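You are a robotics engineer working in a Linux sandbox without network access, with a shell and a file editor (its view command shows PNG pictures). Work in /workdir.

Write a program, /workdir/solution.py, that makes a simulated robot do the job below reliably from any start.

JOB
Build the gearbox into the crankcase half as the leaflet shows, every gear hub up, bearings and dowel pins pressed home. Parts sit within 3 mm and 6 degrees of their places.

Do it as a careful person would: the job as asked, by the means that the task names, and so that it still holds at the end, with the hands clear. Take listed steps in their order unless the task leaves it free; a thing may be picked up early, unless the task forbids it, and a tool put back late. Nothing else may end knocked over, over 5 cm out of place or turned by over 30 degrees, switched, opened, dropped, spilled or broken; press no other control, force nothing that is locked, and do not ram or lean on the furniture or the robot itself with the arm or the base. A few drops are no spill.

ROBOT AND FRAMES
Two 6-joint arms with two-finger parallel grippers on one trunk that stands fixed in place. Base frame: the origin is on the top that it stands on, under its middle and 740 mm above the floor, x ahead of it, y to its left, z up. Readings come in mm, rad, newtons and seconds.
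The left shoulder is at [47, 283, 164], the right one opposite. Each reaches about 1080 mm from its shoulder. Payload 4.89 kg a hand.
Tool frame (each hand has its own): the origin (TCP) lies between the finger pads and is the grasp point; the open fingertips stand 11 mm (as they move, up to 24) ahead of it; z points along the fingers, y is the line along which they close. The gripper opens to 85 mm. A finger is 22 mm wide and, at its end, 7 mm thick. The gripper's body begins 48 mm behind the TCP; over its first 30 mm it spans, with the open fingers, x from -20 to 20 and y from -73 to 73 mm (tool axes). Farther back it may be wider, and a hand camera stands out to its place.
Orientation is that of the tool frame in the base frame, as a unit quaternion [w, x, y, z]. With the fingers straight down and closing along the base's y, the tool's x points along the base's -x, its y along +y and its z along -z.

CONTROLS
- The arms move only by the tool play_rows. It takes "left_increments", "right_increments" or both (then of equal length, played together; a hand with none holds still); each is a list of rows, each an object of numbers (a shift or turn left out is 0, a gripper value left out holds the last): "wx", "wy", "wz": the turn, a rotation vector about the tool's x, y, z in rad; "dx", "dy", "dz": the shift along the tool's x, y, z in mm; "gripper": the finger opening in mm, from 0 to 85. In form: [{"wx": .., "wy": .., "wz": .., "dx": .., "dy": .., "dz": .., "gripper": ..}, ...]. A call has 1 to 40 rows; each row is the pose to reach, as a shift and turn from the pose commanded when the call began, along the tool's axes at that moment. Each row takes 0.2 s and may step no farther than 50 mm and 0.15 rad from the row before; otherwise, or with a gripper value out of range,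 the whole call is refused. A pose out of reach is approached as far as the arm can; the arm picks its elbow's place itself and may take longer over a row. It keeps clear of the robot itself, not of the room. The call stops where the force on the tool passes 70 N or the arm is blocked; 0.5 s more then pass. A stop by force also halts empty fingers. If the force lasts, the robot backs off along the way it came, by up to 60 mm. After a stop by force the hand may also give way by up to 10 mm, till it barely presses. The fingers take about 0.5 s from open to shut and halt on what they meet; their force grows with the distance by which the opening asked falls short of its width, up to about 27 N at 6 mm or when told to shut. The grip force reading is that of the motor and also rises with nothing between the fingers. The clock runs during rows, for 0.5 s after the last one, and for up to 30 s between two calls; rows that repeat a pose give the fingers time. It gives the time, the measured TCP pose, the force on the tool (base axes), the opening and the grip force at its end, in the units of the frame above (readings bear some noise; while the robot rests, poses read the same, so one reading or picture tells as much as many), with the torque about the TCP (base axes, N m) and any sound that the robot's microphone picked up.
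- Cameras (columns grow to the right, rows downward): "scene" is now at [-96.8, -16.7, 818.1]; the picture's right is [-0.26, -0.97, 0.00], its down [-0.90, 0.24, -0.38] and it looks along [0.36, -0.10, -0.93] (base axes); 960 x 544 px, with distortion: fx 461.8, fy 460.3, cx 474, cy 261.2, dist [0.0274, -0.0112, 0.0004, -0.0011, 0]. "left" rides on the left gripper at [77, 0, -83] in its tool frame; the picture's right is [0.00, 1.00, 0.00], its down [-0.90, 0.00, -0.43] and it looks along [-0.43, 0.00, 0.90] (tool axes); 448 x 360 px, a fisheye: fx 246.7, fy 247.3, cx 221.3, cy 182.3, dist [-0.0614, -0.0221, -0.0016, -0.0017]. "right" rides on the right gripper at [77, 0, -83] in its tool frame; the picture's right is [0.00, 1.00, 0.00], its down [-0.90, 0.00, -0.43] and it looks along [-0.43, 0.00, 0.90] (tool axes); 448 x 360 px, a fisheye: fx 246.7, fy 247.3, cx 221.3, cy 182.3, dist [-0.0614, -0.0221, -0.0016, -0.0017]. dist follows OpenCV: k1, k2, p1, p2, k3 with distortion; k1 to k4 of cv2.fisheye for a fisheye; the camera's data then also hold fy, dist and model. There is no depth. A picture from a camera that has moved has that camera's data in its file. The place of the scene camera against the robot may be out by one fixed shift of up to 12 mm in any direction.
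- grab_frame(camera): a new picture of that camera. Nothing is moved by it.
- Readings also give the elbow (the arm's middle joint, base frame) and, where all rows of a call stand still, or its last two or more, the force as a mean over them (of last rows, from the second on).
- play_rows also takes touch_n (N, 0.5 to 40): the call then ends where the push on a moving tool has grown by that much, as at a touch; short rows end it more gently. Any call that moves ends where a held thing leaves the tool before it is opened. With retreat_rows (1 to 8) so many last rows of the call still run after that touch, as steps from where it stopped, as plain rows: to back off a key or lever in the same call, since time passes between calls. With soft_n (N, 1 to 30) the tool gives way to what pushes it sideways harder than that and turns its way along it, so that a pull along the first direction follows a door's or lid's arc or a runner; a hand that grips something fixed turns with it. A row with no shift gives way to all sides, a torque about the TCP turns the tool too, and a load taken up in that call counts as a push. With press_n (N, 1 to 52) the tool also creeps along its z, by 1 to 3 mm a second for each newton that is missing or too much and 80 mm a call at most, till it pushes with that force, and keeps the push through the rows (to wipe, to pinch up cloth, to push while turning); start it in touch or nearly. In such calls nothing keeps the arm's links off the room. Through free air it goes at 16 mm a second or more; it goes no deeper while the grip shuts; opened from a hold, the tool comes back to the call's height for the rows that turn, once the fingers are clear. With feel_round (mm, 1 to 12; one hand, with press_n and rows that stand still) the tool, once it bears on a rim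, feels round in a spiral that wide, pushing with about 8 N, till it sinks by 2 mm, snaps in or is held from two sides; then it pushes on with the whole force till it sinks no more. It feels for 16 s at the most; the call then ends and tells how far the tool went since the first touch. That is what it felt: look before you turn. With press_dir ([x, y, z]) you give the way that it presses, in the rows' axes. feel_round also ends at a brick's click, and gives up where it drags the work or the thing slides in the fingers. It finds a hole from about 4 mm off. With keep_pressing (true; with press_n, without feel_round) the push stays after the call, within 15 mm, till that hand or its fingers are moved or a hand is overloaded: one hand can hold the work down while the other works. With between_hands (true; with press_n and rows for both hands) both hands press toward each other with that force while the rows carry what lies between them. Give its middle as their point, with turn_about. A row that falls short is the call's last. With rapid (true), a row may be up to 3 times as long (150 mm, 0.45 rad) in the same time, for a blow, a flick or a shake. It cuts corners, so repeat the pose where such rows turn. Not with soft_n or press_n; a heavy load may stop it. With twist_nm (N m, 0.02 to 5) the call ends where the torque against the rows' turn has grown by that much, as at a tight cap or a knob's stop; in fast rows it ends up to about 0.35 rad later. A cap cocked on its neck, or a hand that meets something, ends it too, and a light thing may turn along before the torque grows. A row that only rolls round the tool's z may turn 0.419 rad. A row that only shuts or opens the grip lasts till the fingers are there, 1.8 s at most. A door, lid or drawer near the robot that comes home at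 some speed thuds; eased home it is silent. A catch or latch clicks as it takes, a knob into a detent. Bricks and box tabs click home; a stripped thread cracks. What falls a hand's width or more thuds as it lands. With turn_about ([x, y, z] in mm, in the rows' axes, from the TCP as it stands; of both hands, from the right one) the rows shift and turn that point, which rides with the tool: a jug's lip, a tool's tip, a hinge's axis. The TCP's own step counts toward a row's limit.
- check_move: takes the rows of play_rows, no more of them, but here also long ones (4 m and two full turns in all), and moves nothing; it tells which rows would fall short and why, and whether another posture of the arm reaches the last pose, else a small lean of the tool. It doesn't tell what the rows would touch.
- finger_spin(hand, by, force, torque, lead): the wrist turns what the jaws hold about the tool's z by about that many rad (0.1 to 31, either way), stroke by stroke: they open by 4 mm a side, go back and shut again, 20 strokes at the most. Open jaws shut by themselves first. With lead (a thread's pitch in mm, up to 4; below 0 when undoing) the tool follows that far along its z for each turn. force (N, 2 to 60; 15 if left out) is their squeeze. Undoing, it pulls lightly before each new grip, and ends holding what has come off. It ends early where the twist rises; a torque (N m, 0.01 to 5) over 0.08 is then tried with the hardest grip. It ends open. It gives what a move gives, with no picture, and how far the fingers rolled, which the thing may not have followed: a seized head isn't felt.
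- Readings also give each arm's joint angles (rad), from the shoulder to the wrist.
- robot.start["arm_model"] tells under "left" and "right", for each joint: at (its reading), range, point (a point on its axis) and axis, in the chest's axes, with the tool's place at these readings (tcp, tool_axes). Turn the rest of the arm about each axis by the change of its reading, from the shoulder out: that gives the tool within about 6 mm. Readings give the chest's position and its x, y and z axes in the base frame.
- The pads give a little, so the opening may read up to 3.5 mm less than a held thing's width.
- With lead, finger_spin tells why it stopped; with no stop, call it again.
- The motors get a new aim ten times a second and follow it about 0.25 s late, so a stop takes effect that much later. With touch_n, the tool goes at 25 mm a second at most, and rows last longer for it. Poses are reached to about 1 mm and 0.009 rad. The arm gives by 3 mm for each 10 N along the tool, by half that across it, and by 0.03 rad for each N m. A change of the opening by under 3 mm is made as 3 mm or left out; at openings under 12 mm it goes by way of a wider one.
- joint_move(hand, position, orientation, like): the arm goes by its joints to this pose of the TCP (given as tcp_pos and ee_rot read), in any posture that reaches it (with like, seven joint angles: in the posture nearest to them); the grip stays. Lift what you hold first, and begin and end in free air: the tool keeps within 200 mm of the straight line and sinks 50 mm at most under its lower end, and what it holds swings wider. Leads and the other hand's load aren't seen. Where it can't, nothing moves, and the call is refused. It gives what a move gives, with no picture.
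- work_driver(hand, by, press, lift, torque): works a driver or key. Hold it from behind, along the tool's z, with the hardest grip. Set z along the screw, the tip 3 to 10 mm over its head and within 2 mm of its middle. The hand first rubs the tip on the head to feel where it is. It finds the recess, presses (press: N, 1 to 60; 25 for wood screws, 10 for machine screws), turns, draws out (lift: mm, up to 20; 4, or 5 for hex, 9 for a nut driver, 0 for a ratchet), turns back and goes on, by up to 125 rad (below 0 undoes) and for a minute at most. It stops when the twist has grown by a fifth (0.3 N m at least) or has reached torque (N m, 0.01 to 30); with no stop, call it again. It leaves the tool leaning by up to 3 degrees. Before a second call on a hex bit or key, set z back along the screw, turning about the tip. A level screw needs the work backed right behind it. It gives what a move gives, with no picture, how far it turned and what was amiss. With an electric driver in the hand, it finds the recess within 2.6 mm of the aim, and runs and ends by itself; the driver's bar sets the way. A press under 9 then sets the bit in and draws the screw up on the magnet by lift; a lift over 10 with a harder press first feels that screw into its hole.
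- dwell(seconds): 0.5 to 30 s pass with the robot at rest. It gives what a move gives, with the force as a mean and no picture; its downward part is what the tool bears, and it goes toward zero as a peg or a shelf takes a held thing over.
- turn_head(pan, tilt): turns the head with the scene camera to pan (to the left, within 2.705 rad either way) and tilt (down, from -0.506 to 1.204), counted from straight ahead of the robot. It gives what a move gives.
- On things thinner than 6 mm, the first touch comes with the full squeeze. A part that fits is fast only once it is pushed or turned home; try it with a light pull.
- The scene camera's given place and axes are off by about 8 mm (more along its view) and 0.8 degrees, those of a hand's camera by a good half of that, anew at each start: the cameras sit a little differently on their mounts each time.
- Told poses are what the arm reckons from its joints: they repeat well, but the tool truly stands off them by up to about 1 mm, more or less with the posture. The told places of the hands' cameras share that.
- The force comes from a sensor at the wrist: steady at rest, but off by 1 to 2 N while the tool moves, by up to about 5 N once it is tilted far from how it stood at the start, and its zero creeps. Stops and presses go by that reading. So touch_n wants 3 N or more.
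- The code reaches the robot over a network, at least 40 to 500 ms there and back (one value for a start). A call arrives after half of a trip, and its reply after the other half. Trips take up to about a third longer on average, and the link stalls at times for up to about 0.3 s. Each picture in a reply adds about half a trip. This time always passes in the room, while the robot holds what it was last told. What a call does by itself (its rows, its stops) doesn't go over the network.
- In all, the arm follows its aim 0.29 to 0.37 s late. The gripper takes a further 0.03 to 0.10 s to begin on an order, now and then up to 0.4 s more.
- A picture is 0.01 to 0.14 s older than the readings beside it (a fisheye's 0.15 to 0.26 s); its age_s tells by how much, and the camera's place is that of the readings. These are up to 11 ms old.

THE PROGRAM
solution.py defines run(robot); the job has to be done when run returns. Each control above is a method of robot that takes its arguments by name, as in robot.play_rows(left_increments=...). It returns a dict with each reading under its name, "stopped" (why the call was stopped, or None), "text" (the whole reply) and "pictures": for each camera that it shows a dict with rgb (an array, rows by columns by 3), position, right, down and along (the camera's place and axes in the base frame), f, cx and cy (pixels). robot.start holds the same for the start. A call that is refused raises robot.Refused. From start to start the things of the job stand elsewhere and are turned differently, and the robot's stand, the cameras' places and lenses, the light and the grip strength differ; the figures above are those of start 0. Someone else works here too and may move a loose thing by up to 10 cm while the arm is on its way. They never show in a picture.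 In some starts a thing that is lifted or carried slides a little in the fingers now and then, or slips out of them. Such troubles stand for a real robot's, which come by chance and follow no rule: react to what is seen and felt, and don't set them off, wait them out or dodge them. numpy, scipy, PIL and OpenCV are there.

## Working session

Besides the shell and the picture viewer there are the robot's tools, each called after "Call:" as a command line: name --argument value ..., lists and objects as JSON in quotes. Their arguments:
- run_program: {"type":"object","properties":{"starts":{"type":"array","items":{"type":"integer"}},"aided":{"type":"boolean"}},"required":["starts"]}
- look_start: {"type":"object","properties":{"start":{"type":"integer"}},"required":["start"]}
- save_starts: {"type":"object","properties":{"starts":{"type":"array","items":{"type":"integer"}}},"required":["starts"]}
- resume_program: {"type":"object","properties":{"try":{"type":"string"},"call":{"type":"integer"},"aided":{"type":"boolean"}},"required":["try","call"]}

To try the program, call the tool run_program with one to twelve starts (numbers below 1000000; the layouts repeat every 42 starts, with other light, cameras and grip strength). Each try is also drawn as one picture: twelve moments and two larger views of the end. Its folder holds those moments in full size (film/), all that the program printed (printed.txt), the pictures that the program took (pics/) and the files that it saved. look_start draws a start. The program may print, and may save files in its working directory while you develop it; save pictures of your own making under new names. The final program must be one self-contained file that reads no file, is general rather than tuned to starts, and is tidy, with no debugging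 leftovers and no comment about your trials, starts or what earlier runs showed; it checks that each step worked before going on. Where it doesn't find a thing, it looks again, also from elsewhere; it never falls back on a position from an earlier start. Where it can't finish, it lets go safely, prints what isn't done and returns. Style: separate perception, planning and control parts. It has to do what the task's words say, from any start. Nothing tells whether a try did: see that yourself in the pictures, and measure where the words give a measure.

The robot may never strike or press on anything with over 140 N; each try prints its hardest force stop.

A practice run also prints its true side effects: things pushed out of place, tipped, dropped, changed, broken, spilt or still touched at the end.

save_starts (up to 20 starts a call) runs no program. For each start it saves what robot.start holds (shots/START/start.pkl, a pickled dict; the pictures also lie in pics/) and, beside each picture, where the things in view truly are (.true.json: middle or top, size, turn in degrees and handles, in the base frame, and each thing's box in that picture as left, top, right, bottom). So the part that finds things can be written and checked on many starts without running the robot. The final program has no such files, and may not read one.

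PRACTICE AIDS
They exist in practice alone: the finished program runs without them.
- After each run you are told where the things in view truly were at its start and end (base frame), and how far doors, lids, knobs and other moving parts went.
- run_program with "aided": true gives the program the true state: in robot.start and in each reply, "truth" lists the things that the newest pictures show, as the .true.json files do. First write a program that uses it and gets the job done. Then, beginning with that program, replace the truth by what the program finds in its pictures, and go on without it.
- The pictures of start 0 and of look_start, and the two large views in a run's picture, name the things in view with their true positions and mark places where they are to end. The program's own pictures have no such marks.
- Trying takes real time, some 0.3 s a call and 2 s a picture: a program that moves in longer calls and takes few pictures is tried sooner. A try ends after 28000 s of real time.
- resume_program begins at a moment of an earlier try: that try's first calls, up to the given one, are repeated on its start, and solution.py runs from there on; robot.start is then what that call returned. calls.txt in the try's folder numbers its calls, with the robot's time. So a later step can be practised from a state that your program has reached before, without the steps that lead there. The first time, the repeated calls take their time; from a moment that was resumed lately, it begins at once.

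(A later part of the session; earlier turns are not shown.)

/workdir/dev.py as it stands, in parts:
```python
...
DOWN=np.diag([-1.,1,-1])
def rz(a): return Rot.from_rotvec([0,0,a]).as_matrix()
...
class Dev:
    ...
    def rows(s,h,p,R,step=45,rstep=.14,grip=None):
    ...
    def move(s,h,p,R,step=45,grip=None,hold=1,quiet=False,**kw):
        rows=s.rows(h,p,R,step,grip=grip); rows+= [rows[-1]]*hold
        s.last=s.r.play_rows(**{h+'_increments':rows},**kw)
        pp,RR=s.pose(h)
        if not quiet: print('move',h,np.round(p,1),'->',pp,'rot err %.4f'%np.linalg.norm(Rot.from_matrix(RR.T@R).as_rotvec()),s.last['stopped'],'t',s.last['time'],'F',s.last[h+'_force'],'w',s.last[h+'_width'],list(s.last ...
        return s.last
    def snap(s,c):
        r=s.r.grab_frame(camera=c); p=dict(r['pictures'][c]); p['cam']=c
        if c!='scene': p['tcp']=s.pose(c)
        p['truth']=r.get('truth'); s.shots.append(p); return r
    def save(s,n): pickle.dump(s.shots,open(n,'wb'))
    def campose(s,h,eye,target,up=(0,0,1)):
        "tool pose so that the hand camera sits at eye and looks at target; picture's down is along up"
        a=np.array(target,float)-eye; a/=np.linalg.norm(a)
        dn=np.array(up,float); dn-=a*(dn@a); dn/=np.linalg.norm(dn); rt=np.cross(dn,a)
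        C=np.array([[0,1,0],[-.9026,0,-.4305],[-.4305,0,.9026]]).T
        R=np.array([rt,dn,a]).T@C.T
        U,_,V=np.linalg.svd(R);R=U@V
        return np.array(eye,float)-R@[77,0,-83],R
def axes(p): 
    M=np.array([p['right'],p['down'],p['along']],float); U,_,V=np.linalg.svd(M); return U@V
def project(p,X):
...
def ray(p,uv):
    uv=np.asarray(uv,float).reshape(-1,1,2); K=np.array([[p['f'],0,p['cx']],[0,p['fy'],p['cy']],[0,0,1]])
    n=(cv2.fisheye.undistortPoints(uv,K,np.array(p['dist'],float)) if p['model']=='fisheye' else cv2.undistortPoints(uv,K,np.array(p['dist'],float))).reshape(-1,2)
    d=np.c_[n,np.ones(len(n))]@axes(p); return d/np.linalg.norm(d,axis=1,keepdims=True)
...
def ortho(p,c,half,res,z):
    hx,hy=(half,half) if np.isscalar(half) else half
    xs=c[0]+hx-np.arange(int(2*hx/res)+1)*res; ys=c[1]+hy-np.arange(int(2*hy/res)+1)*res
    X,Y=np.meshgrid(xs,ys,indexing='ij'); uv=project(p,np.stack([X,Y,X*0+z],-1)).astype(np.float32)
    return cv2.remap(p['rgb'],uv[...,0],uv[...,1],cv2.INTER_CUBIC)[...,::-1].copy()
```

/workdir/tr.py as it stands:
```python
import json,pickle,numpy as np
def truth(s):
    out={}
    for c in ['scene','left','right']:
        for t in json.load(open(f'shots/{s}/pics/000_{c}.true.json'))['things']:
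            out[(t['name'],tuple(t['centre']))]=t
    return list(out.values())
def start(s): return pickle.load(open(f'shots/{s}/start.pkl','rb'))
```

View /workdir/v/a.png

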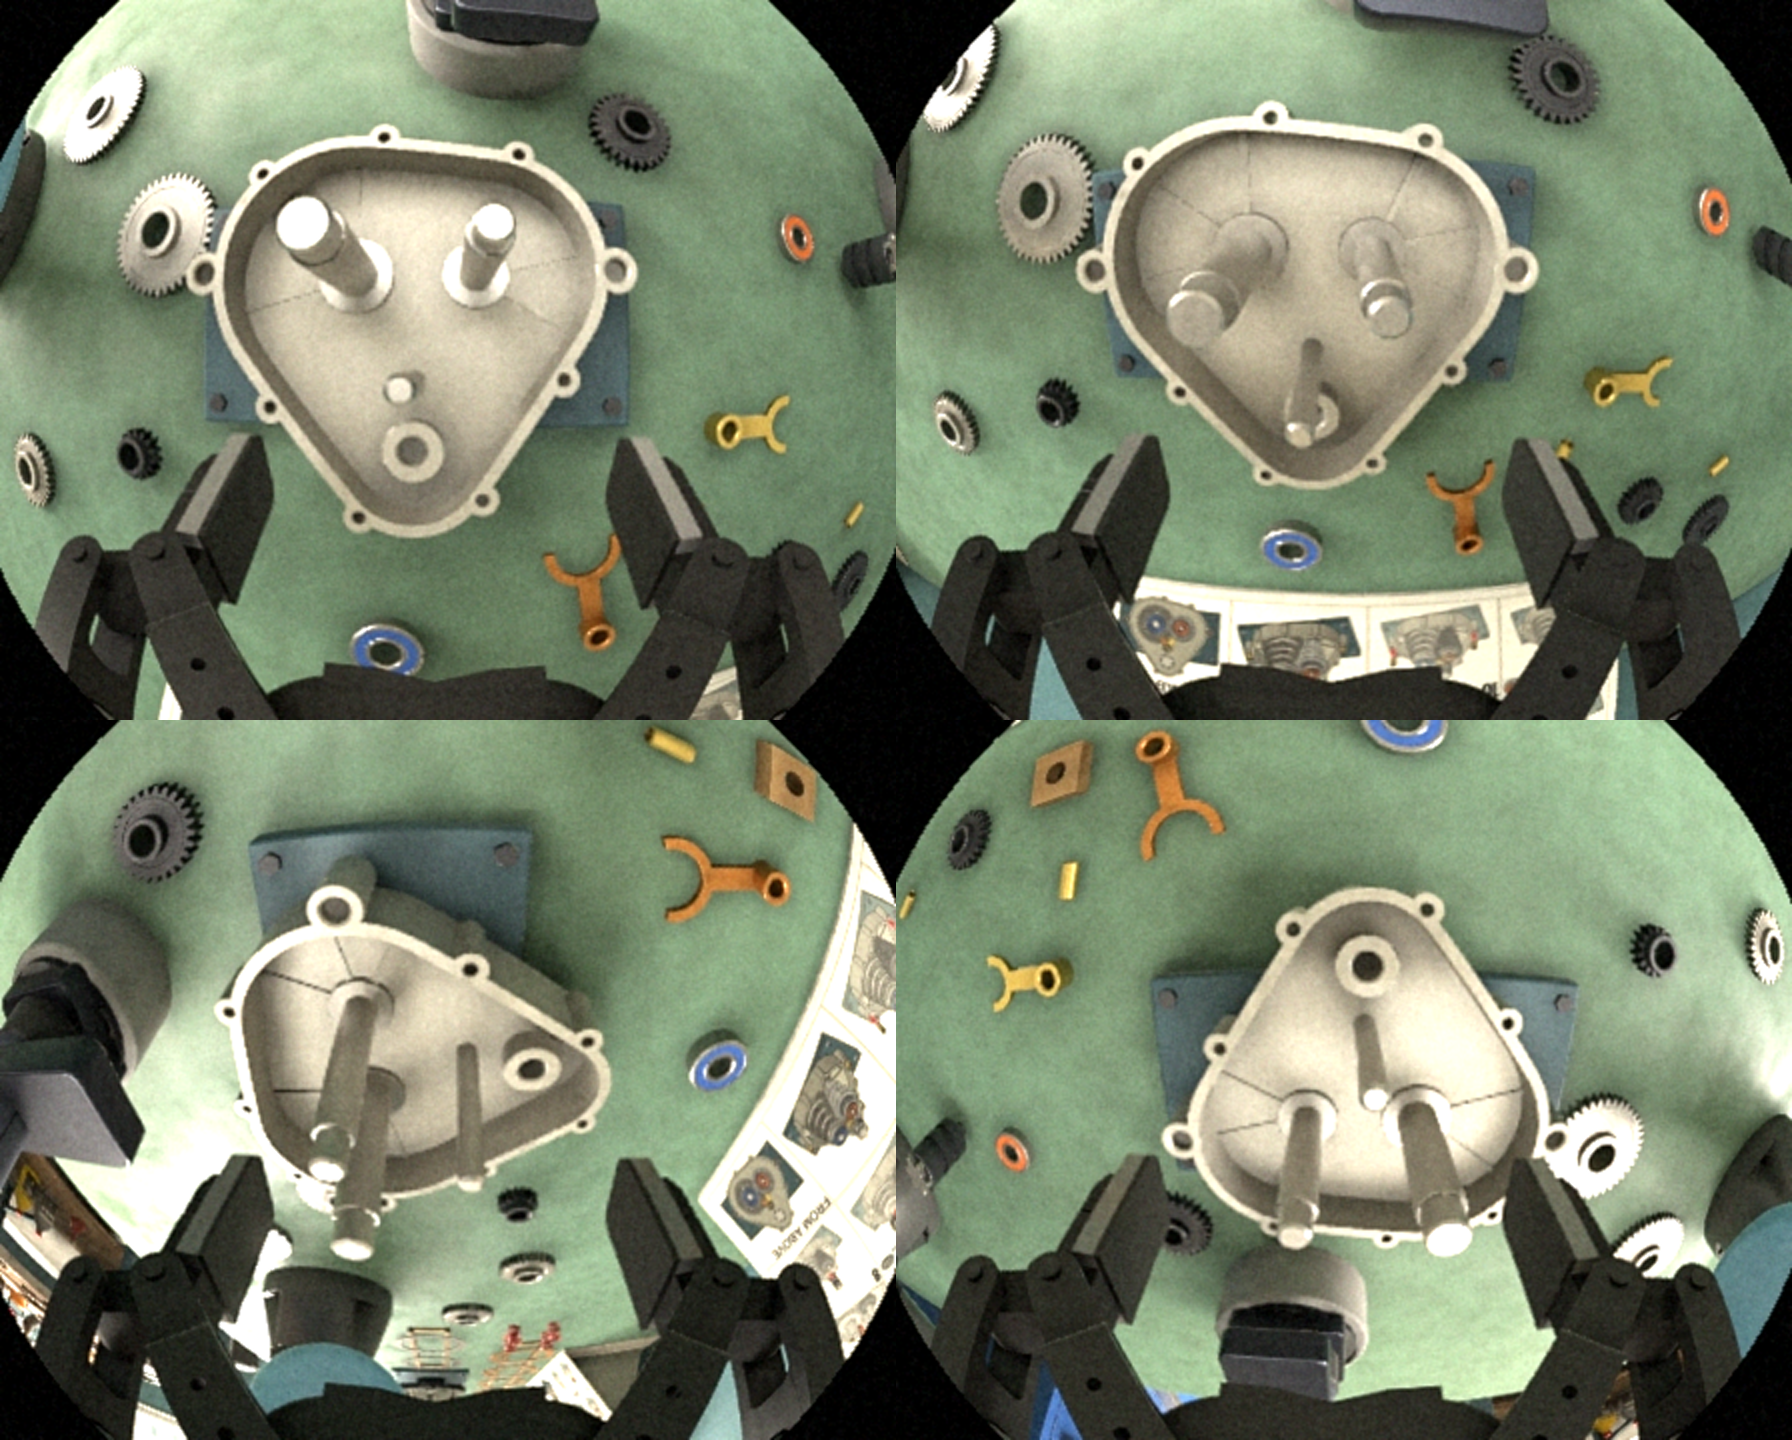

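View /workdir/v/b.png

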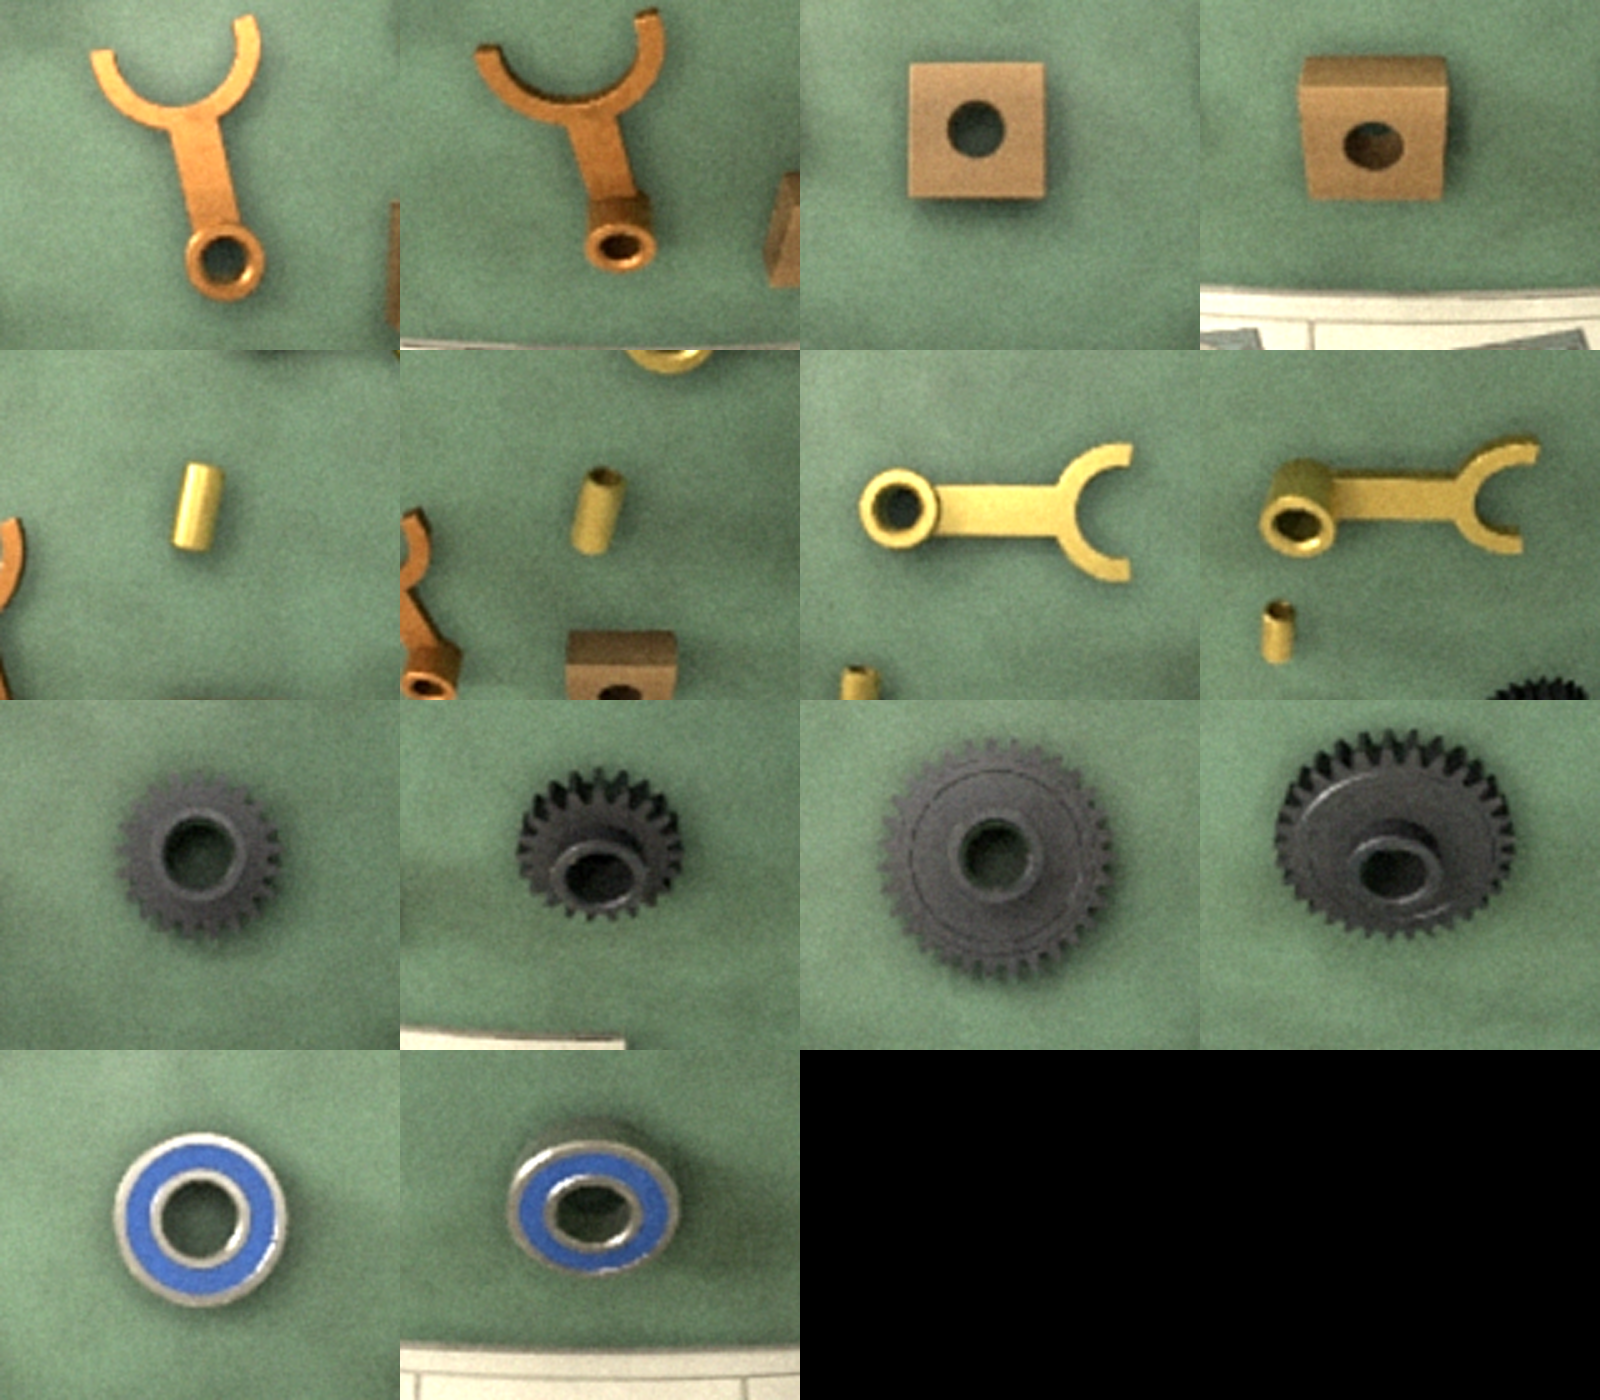

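```bash
cd /workdir; cat > ba.py <<'E'
from dev import *
from scipy.optimize import least_squares
S=pickle.load(open('runs/006_start0/case.pkl','rb'))[:15]
def tri(obs):
    A=np.zeros((3,3));b=np.zeros(3)
    for p,uv in obs:
        d=ray(p,uv)[0];M=np.eye(3)-np.outer(d,d);A+=M;b+=M@p['position']
    return np.linalg.solve(A,b)
v1=[(618,271),(201,272),(385,135),(520,153),(565,379),(483,499),(358,517),(267,407),(263,174)]
v2=[(1516,269),(1095,271),(1270,117),(1427,139),(1451,371),(1374,463),(1265,471),(1178,392),(1136,163)]
X=np.array([tri([(S[1],np.array(a)/2-.25),(S[2],(np.array(b)-[896,0])/2-.25)]) for a,b in zip(v1,v2)])
print(X.round(1))
def corrected(p,c):
    q=dict(p);A=axes(p); q['position']=p['position']+A.T@c[:3]; B=Rot.from_rotvec(c[3:6]).as_matrix().T@A
    q['right'],q['down'],q['along']=B; return q
def ringfit(p,x,r,res=.15):
    # edge points along rays on plane z; dark->bright outward
    c=x.copy()
    for span in (2.5,1.2,1.0):
        an=np.linspace(0,2*np.pi,36,endpoint=False); rr=r+np.arange(-span,span+.01,.1)
        P=np.stack([c[0]+np.outer(np.cos(an),rr),c[1]+np.outer(np.sin(an),rr),np.zeros((36,len(rr)))+c[2]],-1)
        uv=project(p,P).astype(np.float32); g=cv2.remap(p['rgb'].mean(2).astype(np.float32),uv[...,0],uv[...,1],cv2.INTER_CUBIC)
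        gr=cv2.GaussianBlur(np.gradient(g,axis=1),(0,0),2,sigmaY=.01); k=gr.argmax(1); e=rr[k]
        f=least_squares(lambda v:e-v[0]*np.cos(an)-v[1]*np.sin(an)-v[2],[0,0,r],loss='soft_l1',f_scale=.2)
        c[:2]+=f.x[:2]
    return c,f.x[2],np.median(np.abs(f.fun))
if __name__=='__main__':
  c=np.zeros(6); X[:,2]=X[:,2].mean()
  for it in range(4):
    obs=[]
    for i,p in enumerate(S):
        q=corrected(p,c)
        for j,x in enumerate(X):
            uv=project(q,x)
            if uv[1]>215 and (uv[0]<140 or uv[0]>300): continue
            y,r,e=ringfit(q,x,5 if j<2 else 2.7)
            if e<.2: obs.append((i,j,project(q,y),r))
    def res(v):
        Q=[corrected(p,v[:6]) for p in S]; Y=v[6:].reshape(-1,3)
        return np.concatenate([project(Q[i],Y[j])-uv for i,j,uv,r in obs]+[v[:3]/40,v[3:6]/.1])
    f=least_squares(res,np.r_[c,X.ravel()],loss='soft_l1',f_scale=.5); c=f.x[:6];X=f.x[6:].reshape(-1,3)
    print(len(obs),c.round(4),np.median(np.abs(f.fun)))
  print(X.round(2)); print([np.median([o[3] for o in obs if o[1]==j]).round(2) for j in range(9)])
  r=f.fun[:-6].reshape(-1,2)
  for i in range(15):
    m=[k for k,o in enumerate(obs) if o[0]==i]; print(i,len(m),r[m].mean(0).round(2),r[m].std(0).round(2))
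  pickle.dump((c,X),open('ba.pkl','wb'))
E
python3 ba.py
```

```text
[[ 149.8   41.3   46.2]
 [ 148.2 -135.8   48.9]
 [  92.3  -55.9   52.3]
 [ 100.2    0.8   50.5]
 [ 194.7   16.5   48. ]
 [ 243.3  -15.2   46.3]
 [ 253.6  -67.9   39.9]
 [ 206.2 -103.8   46.6]
 [ 104.9 -110.6   48.8]]
54 [-1.4064e+00 -4.2730e-01  4.8346e+00 -4.5000e-03  3.6000e-03  6.6000e-03] 0.34779221800732785
50 [-4.4630e-01  2.4909e+00  1.9060e+00  1.2000e-03  8.0000e-04  4.1000e-03] 0.29088661161107154
68 [ 1.1896e+00  4.8556e+00  5.7160e-01  8.0000e-04 -3.2000e-03 -1.1000e-03] 0.20808929585903257
94 [ 1.9723e+00  3.6016e+00  2.3901e+00 -5.5000e-03 -5.9000e-03 -1.1000e-03] 0.1406701234398966
[[ 154.84   40.05   47.76]
 [ 153.41 -134.54   47.85]
 [  97.44  -55.64   48.65]
 [ 105.95    0.89   48.71]
 [ 199.53   16.55   48.71]
 [ 247.06  -15.42   48.7 ]
 [ 254.97  -65.19   48.63]
 [ 210.45 -101.12   48.46]
 [ 110.11 -109.34   48.51]]
[np.float64(5.39), np.float64(5.2), np.float64(2.51), np.float64(2.61), np.float64(2.63), np.float64(2.6), np.float64(2.54), np.float64(2.42), np.float64(2.4)]
0 6 [ 0.02 -0.04] [0.11 0.07]
1 9 [-0.2  -0.07] [0.09 0.13]
2 9 [0.09 0.15] [0.15 0.11]
3 6 [ 0.4  -0.33] [0.08 0.08]
4 7 [-0.12  0.03] [0.15 0.12]
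5 5 [-0.11  0.22] [0.06 0.09]
6 5 [0.09 0.12] [0.06 0.14]
7 6 [-0.02 -0.08] [0.18 0.16]
8 5 [0.23 0.1 ] [0.15 0.09]
9 7 [ 0.03 -0.14] [0.13 0.15]
10 7 [0.1 0.2] [0.17 0.16]
11 6 [-0.04 -0.22] [0.09 0.12]
12 4 [-0.12 -0.13] [0.08 0.04]
13 6 [-0.2   0.07] [0.11 0.14]
14 6 [-0.04  0.1 ] [0.17 0.17]
```

```bash
cd /workdir; sed -i 's/for it in range(4)/for it in range(8)/' ba.py; python3 ba.py | head -20; cat > m1.py <<'E'
from ba import *
c,X=pickle.load(open('ba.pkl','rb')); Q=[corrected(p,c) for p in S]
def stack(c0,half,res,z,idx): return np.median([ortho(Q[i],c0,half,res,z) for i in idx],0)
if __name__=='__main__':
    im=stack((180,-47),(95,120),.16,48.5,[0,1,2,3,4,5,8,9,10,11,12,13])
    im=np.clip(im*1.5,0,255).astype(np.uint8)
    cv2.imwrite('v/a.png',im)
    # height sweeps at the posts
    P={'thick':[(1,(303,225)),(2,(1195-896,318)),(10,(1445-896,1237-720)),(6,(352,1246-720))],'thin':[(1,(490,225)),(2,(1388-896,315)),(10,(1295-896,1238-720)),(6,(326,1165-720))],
    'rail':[(1,(399,390)),(2,(1298-896,433)),(10,(1375-896,1097-720)),(6,(471,1182-720))],'sock':[(1,(412,451)),(10,(1367-896,965-720)),(6,(532,1068-720))],
    'thickfoot':[(1,(357,275)),(2,(1250-896,245)),(10,(1418-896,1112-720))],'thinfoot':[(1,(477,277)),(2,(1372-896,245)),(10,(1307-896,1115-720))],
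    'bolt1':[(1,(612,405)),(2,(1498-896,366)),(10,(1167-896,997-720)),(6,(506,853-720))],'bolt2':[(1,(219,403)),(2,(1127-896,363)),(10,(1563-896,1001-720))],
    'bolt3':[(1,(606,218)),(2,(1517-896,186)),(6,(271,862-720))],
    'corner1':[(1,(628,423)),(2,(1509-896,380)),(10,(1153-896,982-720)),(6,(530,833-720))],'corner2':[(1,(205,420)),(2,(1113-896,378)),(10,(1578-896,983-720))],'corner3':[(1,(622,204)),(2,(1533-896,168)),(6,(251,838-720))],
    'block':[(6,(793,785-720)),(10,(1057-896,773-720))]}
    for k,v in P.items(): print(k,tri([(Q[i],np.array(a)/2-.25) for i,a in v]).round(1))
E
python3 m1.py
```

```text
[[ 149.8   41.3   46.2]
 [ 148.2 -135.8   48.9]
 [  92.3  -55.9   52.3]
 [ 100.2    0.8   50.5]
 [ 194.7   16.5   48. ]
 [ 243.3  -15.2   46.3]
 [ 253.6  -67.9   39.9]
 [ 206.2 -103.8   46.6]
 [ 104.9 -110.6   48.8]]
54 [-1.4064e+00 -4.2730e-01  4.8346e+00 -4.5000e-03  3.6000e-03  6.6000e-03] 0.34779221800732785
50 [-4.4630e-01  2.4909e+00  1.9060e+00  1.2000e-03  8.0000e-04  4.1000e-03] 0.29088661161107154
68 [ 1.1896e+00  4.8556e+00  5.7160e-01  8.0000e-04 -3.2000e-03 -1.1000e-03] 0.20808929585903257
94 [ 1.9723e+00  3.6016e+00  2.3901e+00 -5.5000e-03 -5.9000e-03 -1.1000e-03] 0.1406701234398966
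94 [ 1.9173e+00  3.5871e+00  2.5902e+00 -5.6000e-03 -5.6000e-03 -1.9000e-03] 0.13672594142221328
89 [ 1.9292e+00  3.6783e+00  2.3919e+00 -5.2000e-03 -5.8000e-03 -1.4000e-03] 0.13706181385771288
93 [ 1.8611e+00  3.7881e+00  2.8263e+00 -4.6000e-03 -5.4000e-03 -2.7000e-03] 0.13156785626820522
94 [ 1.9923e+00  3.6786e+00  2.4666e+00 -5.2000e-03 -6.1000e-03 -8.0000e-04] 0.14125900783167822
[[ 154.83   40.01   47.83]
 [ 153.4  -134.61   47.79]
 [  97.44  -55.64   48.51]
[[ 149.8   41.3   46.2]
 [ 148.2 -135.8   48.9]
 [  92.3  -55.9   52.3]
 [ 100.2    0.8   50.5]
 [ 194.7   16.5   48. ]
 [ 243.3  -15.2   46.3]
 [ 253.6  -67.9   39.9]
 [ 206.2 -103.8   46.6]
 [ 104.9 -110.6   48.8]]
thick [154.  -69.1 108.9]
thin [154.1 -17.  106.9]
rail [200.4 -43.6  94. ]
sock [229.8 -43.8  33.6]
thickfoot [152.9 -70.8  16.6]
thinfoot [153.6 -16.   18.9]
bolt1 [213.5  49.3  15. ]
bolt2 [ 212.5 -142.6   14.4]
bolt3 [122.6  49.6  14.8]
corner1 [222.   57.5  14. ]
corner2 [ 221.7 -152.5   13. ]
corner3 [113.1  60.2   9.7]
block [344.  111.7  14.4]
```

View /workdir/v/a.png

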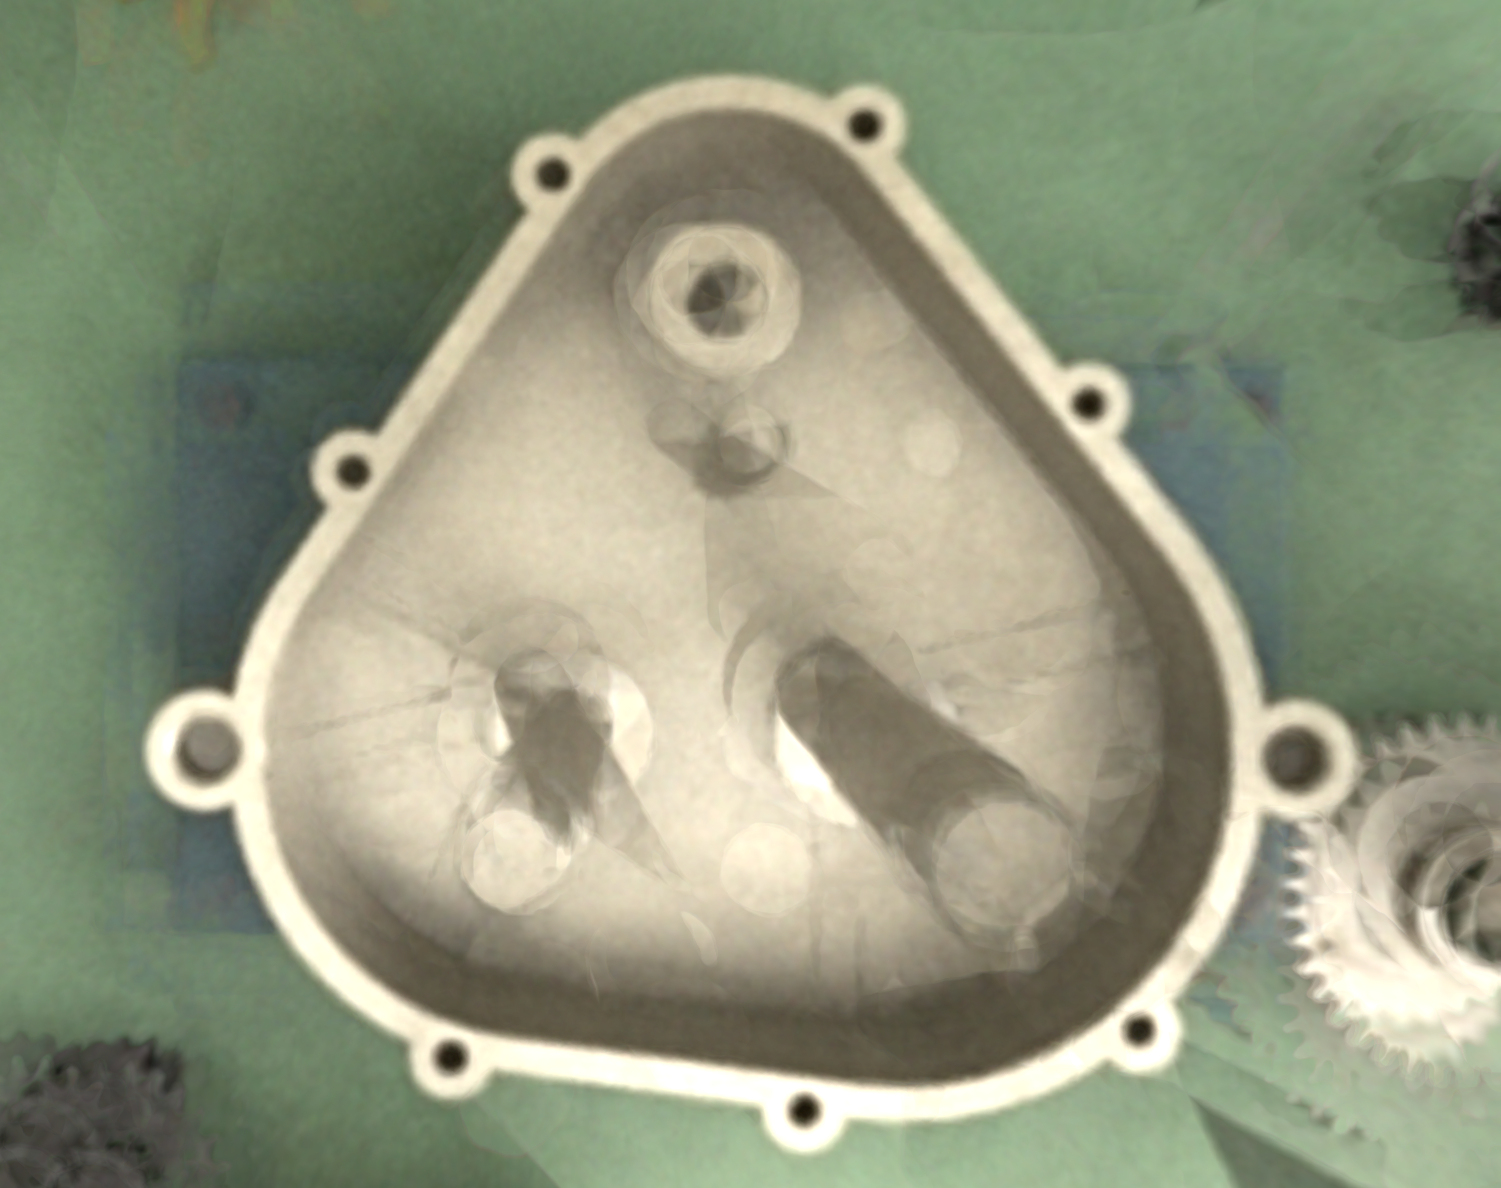

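```bash
cd /workdir; cat > m2.py <<'E'
from m1 import *
def circ(views,x0,r0,span=1.2,zfree=True,n=48,sign=0):
    v=np.r_[x0,r0].astype(float)
    an=np.linspace(0,2*np.pi,n,endpoint=False)
    for sp in (span,span*.7,span*.6):
        E=[]
        for p in views:
            rr=v[3]+np.arange(-sp,sp+.01,.1)
            P=np.stack([v[0]+np.outer(np.cos(an),rr),v[1]+np.outer(np.sin(an),rr),np.zeros((n,len(rr)))+v[2]],-1)
            uv=project(p,P).astype(np.float32); g=cv2.remap(p['rgb'].astype(np.float32),uv[...,0],uv[...,1],cv2.INTER_CUBIC)
            gr=cv2.GaussianBlur(np.gradient(g,axis=1),(0,0),2,sigmaY=.01); gr=np.linalg.norm(gr,axis=2) if not sign else sign*gr.mean(2); k=gr.argmax(1)
            ok=(k>0)&(k<len(rr)-1)&(gr.max(1)>.8)
            if ok.sum()>5: E.append((p,ray(p,uv[np.arange(n),k][ok])))
        def res(w):
            o=[]
            for p,d in E:
                X=p['position']+d*((w[2]-p['position'][2])/d[:,2:3]); o.append(np.hypot(X[:,0]-w[0],X[:,1]-w[1])-w[3])
            return np.concatenate(o+[[(w[2]-x0[2])*(0 if zfree else 100)]])
        f=least_squares(res,v,loss='cauchy',f_scale=.2); v=f.x
    return v.round(2),np.median(np.abs(f.fun)).round(2)
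if __name__=='__main__':
    T=[]
    for name,x,r,zs in [('thick',(154,-69.1),8,(108,93)),('thin',(154.1,-17),5.5,(107,93)),('rail',(200.4,-43.6),4,(94,)),('sock',(229.8,-43.8),6,(33.6,)),('tf',(153.5,-69.3),16,(18,)),('nf',(154,-17),14,(18,))]:
        for z in zs:
            im=stack(x,20,.1,z,range(15)); T.append(np.clip(im*1.5,0,255).astype(np.uint8)); cv2.putText(T[-1],f'{name} {z}',(5,20),0,.7,(0,0,255),2)
    cv2.imwrite('v/a.png',np.vstack([np.hstack(T[:4]),np.hstack(T[4:8])]))
    for name,x,r in [('thick',(154,-69.1,108),7.5),('thick',(154,-69.1,107),8.5),('thin',(154.1,-17,107),5),('thin',(154.1,-17,106),6),('rail',(200.4,-43.6,94),4),('sock',(229.8,-43.8,33.6),6.3),('sock',(229.8,-43.8,33.6),13),('tf',(153.5,-69.3,18),16),('nf',(154,-17,18),14),('d1',(154.8,40,48.5),9.3),('d1',(154.8,40,48.5),5.3),('d2',(153.4,-134.6,48.5),9.3),('d2',(153.4,-134.6,48.5),5.3)]:
        print(name,circ(Q,x,r))
E
python3 m2.py | tail -13
```

```text
thick (array([153.7 , -69.78, 108.51,   7.53]), np.float64(0.16))
thick (array([153.96, -69.39, 107.04,   8.41]), np.float64(0.22))
thin (array([154.72, -16.64, 109.14,   4.83]), np.float64(0.18))
thin (array([154.29, -17.18, 107.13,   5.63]), np.float64(0.2))
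rail (array([200.01, -43.98,  93.85,   4.02]), np.float64(0.22))
sock (array([229.4 , -43.83,  34.59,   6.52]), np.float64(0.18))
sock (array([229.76, -43.75,  35.13,  12.88]), np.float64(0.17))
tf (array([153.43, -69.29,  19.62,  15.88]), np.float64(0.2))
nf (array([153.89, -16.98,  19.22,  13.98]), np.float64(0.19))
d1 (array([154.96,  40.15,  48.61,   9.54]), np.float64(0.13))
d1 (array([154.8 ,  39.99,  47.62,   5.35]), np.float64(0.17))
d2 (array([ 153.47, -134.67,   47.86,    9.5 ]), np.float64(0.2))
d2 (array([ 153.34, -134.56,   48.24,    5.37]), np.float64(0.2))
```

View /workdir/v/a.png

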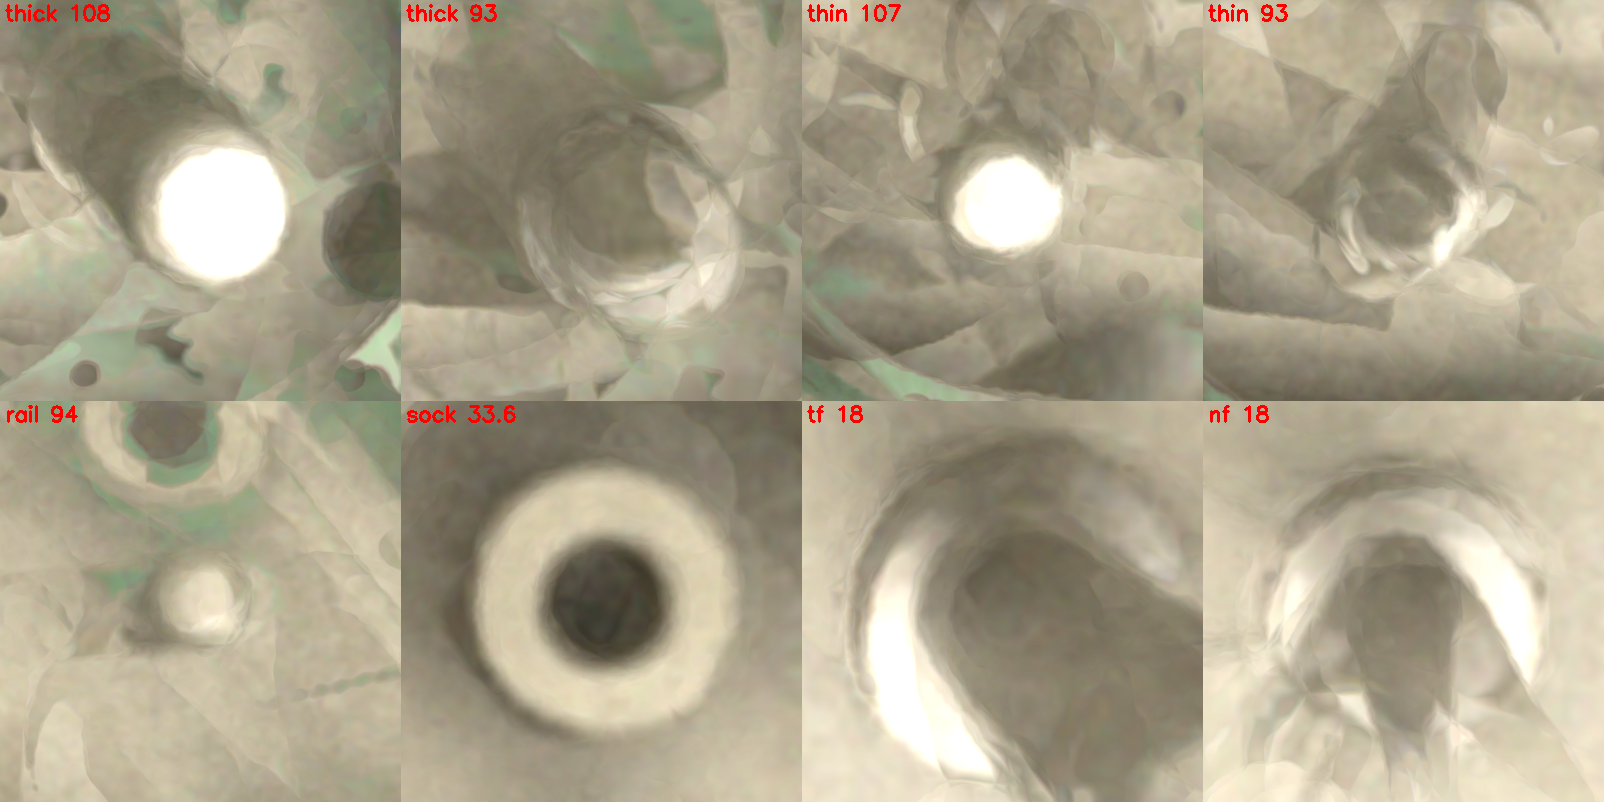

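```bash
cd /workdir
cat > lay.py <<'E'
from tr import *; import cv2
def parts(s): return [t for t in truth(s) if 'leaflet' not in t['name'] and 'red' not in t['name'] and 'plate' not in t['name']]
if __name__=='__main__':
  for s in range(42):
    o=[]
    for t in parts(s):
        c=np.array(t['centre'][:2]); dl=np.hypot(*(c-[60,420])); dr=np.hypot(*(c-[60,-420])); dm=np.hypot(*c)
        if min(dl,dr)<230 or dm<130: o.append(f"{''.join(w[:2] if i else w[:5]+w[-1] for i,w in enumerate(t['name'].split()))}{c.astype(int).tolist()} L{dl:.0f} R{dr:.0f} M{dm:.0f}")
    print(s,'; '.join(o))
E
python3 lay.py
```

```text
0 largetsige[14, -277] L699 R150 M277; largeeblge[64, 73] L347 R493 M97; smalllsige[221, -470] L904 R169 M519; shifttdr[125, 252] L180 R675 M281
1 smalllblge[186, 351] L144 R781 M397; shifttdr[184, 600] L219 R1028 M628; dowellpi[168, 408] L109 R835 M441
2 largetblge[204, 417] L144 R849 M464; dowellpi[173, 267] L190 R696 M318
3 smalllbabe[204, 486] L158 R917 M527; dowellpi[131, 332] L113 R755 M357
4 largeeblge[154, 306] L148 R732 M343; shifttdr[272, 462] L216 R907 M536
5 largeeblge[281, 468] L226 R915 M546; largetblge[15, 224] L201 R646 M225; dowellpi[166, 278] L177 R706 M324; dowellpi[204, 348] L161 R781 M403
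6 smalllblge[133, 314] L129 R738 M341; smalllsige[194, -368] L799 R144 M416
7 smalllblge[113, 310] L122 R732 M330; largeesige[106, -1] L424 R422 M106; largeeblge[105, 230] L195 R652 M253; smalllbabe[198, 355] L153 R787 M406; dowellpi[289, 406] L229 R857 M498
8 largetblge[275, 434] L215 R881 M514; narrowshfo[220, 345] L177 R782 M409
9 smalllblge[191, 290] L185 R722 M347; smalltsige[143, 217] L219 R642 M260; shifttdr[170, 541] L164 R967 M567; dowellpi[245, 446] L187 R886 M509
10 largetsige[236, -464] L901 R181 M521; largeesige[37, -283] L703 R139 M285; smalllsige[254, -366] L810 R201 M446; dowellpi[41, -208] L628 R213 M212
11 largeesige[-2, -127] L551 R299 M127; smalllsige[134, -210] L634 R223 M249; largetblge[201, 384] L146 R816 M433; smalltsige[84, 74] L347 R495 M112
12 smalllblge[225, 317] L195 R755 M389; largeeblge[106, 227] L198 R649 M251; smalllbabe[262, 436] L203 R880 M509
13 smalllblge[202, 538] L185 R968 M575; largeeblge[148, 244] L197 R670 M285; largetblge[223, 438] L164 R873 M492
14 smalltblge[159, 272] L178 R699 M315; largetsige[284, -388] L838 R226 M481; smalllsige[127, -276] L699 R159 M304
15 smalllblge[124, 205] L224 R628 M240; largeeblge[179, 519] L155 R947 M549; smalltsige[95, -18] L439 R404 M97; smalllbabe[215, 313] L188 R749 M380; dowellpi[145, 353] L108 R778 M382
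16 smalllblge[279, 355] L228 R805 M452; smalllbabe[284, 432] L224 R881 M517; dowellpi[189, 350] L147 R781 M398
17 smalllblge[120, 273] L159 R696 M298; largeesige[224, -295] L734 R206 M370; smalllsige[105, -256] L677 R170 M277; largetblge[34, 281] L141 R701 M283; smalllbabe[247, 443] L188 R883 M507
18 
19 largeeblge[227, 323] L193 R762 M395; smalllsige[108, -293] L715 R136 M312; shifttdr[89, -58] L479 R363 M106; dowellpi[77, 204] L217 R624 M218
20 largeesige[91, -55] L476 R366 M106; smalllsige[78, -215] L635 R206 M229; shifttdr[222, 415] L162 R851 M471; dowellpi[119, 289] L144 R711 M313
21 smalllblge[116, 282] L149 R704 M305; wideeshfo[86, 88] L333 R509 M123; smalllbabe[219, 340] L178 R776 M404
22 smalltblge[117, 307] L127 R729 M329; shifttdr[276, 399] L217 R847 M485; dowellpi[268, 499] L222 R942 M566
23 smalltblge[172, 262] L194 R691 M313; dowellpi[225, 524] L195 R958 M570
24 narrowshfo[255, 391] L197 R834 M467; shifttdr[197, 286] L192 R719 M347; smalllbabe[178, 448] L121 R876 M482
25 smalllblge[44, -79] L499 R341 M90; largeesige[230, -412] L849 R170 M472; smalllsige[142, -558] L981 R161 M576
26 smalltblge[126, 243] L189 R666 M274; smalllblge[64, -68] L488 R352 M93; largeesige[95, -223] L644 R200 M242; smalllsige[232, -359] L798 R182 M427
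27 largetblge[123, 269] L164 R692 M296; smalltsige[88, -232] L653 R190 M248; smalllbabe[202, 240] L229 R675 M314
28 largeeblge[4, 244] L185 R666 M244; smalllsige[51, -233] L653 R187 M239; shifttdr[81, 32] L389 R452 M87; dowellpi[285, 384] L228 R835 M478
29 smalltblge[65, 257] L163 R677 M265; wideeshfo[231, -370] L808 R178 M436; smalllbabe[86, -6] L427 R415 M86
30 largeeblge[78, 227] L194 R647 M240; smalllsige[170, -366] L794 R123 M404; smalltsige[189, -273] L705 R196 M332
31 shifttdr[224, 364] L173 R801 M427; smalllbabe[133, 262] L174 R686 M294; largeebabe[222, -261] L700 R227 M343
32 largetblge[223, 353] L176 R790 M418; wideeshfo[69, -85] L505 R335 M109; smalllbabe[74, 45] L375 R465 M87
33 largeesige[181, -352] L781 R139 M396; largeeblge[84, 62] L359 R483 M104; smalllsige[81, -96] L516 R325 M126; shifttdr[146, 228] L210 R654 M271; smalllbabe[205, 382] L150 R815 M434
34 largeesige[78, -257] L677 R164 M269; smalllsige[229, -576] L1010 R230 M620; largetblge[175, 258] L199 R688 M312
35 smalllblge[153, 259] L186 R685 M301; largeeblge[175, 392] L118 R820 M429
36 smalltblge[96, 43] L379 R464 M105; smalllsige[105, -260] L681 R166 M280; shifttdr[119, -33] L457 R391 M123
37 largeesige[242, -365] L806 R190 M438; largeeblge[73, -94] L514 R326 M119; smalllsige[22, -204] L625 R219 M205; smalltsige[244, -542] L979 R221 M594; dowellpi[277, 345] L230 R795 M442
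38 largeesige[6, -275] L697 R155 M275; smalllsige[191, -419] L849 R131 M460; wideeshfo[191, -298] L730 R179 M354; smalllbabe[12, 107] L317 R529 M108
39 smalltblge[72, -32] L452 R388 M79; smalllblge[32, 100] L321 R521 M105; smalllsige[179, -348] L777 R139 M391; dowellpi[203, 329] L169 R763 M387
40 smalltblge[220, 371] L167 R807 M431; smalllblge[78, 78] L342 R498 M110; smalllsige[253, -386] L829 R196 M462
41 smalltblge[97, 32] L390 R454 M102; smalllblge[72, 193] L227 R613 M206; largeesige[84, -94] L515 R327 M126; smalltsige[141, -224] L649 R212 M265
```

```bash
cd /workdir; cat > solution.py <<'E'
import sys; sys.path.insert(0,'/workdir')
from dev import *
import time
def run(robot):
    d=Dev(robot)
    d.move('right',[450,-400,350],DOWN)
    d.move('left',[330,244,330],DOWN)
    D=np.pi/180
    def look(h,eye,t,up):
        p,R=d.campose(h,np.array(eye,float),t,up=up)
        d.move(h,p,R,hold=2); d.snap(h)
    d.move('left',[330,244,330],rz(-90*D)@DOWN)
    look('left',[0,300,300],[0,0,100],(0,-1,1))
    look('left',[150,250,300],[0,0,100],(0,0,1))
    look('left',[150,250,500],[-50,0,450],(0,0,1))
    look('left',[250,150,300],[0,0,100],(0,0,1))
    look('left',[300,0,250],[0,0,100],(0,0,1))
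    look('left',[350,0,500],[-50,0,500],(0,0,1))
    look('left',[350,0,700],[-50,0,750],(0,0,1))
    look('left',[350,0,500],[60,-420,300],(0,0,1))
    for pan,tilt in [(0,.2),(1.3,.4),(2.5,.5),(-1.3,.4),(-2.5,.5),(0,1.2)]:
        t=time.time(); r=robot.turn_head(pan=pan,tilt=tilt); print(r['time'],list(r['pictures']),time.time()-t); t=time.time(); d.snap('scene'); print(time.time()-t)
    for p in [[200,-420,30],[260,-420,30],[300,-420,30],[60,0,30],[100,0,30],[130,0,30],[1200,-420,30]]:
        t=time.time(); r=robot.check_move(right_increments=d.rows('right',p,DOWN)); print(p,r['text'],list(r),time.time()-t)
    d.save('mast.pkl')
E
```

```text
(no output)
```

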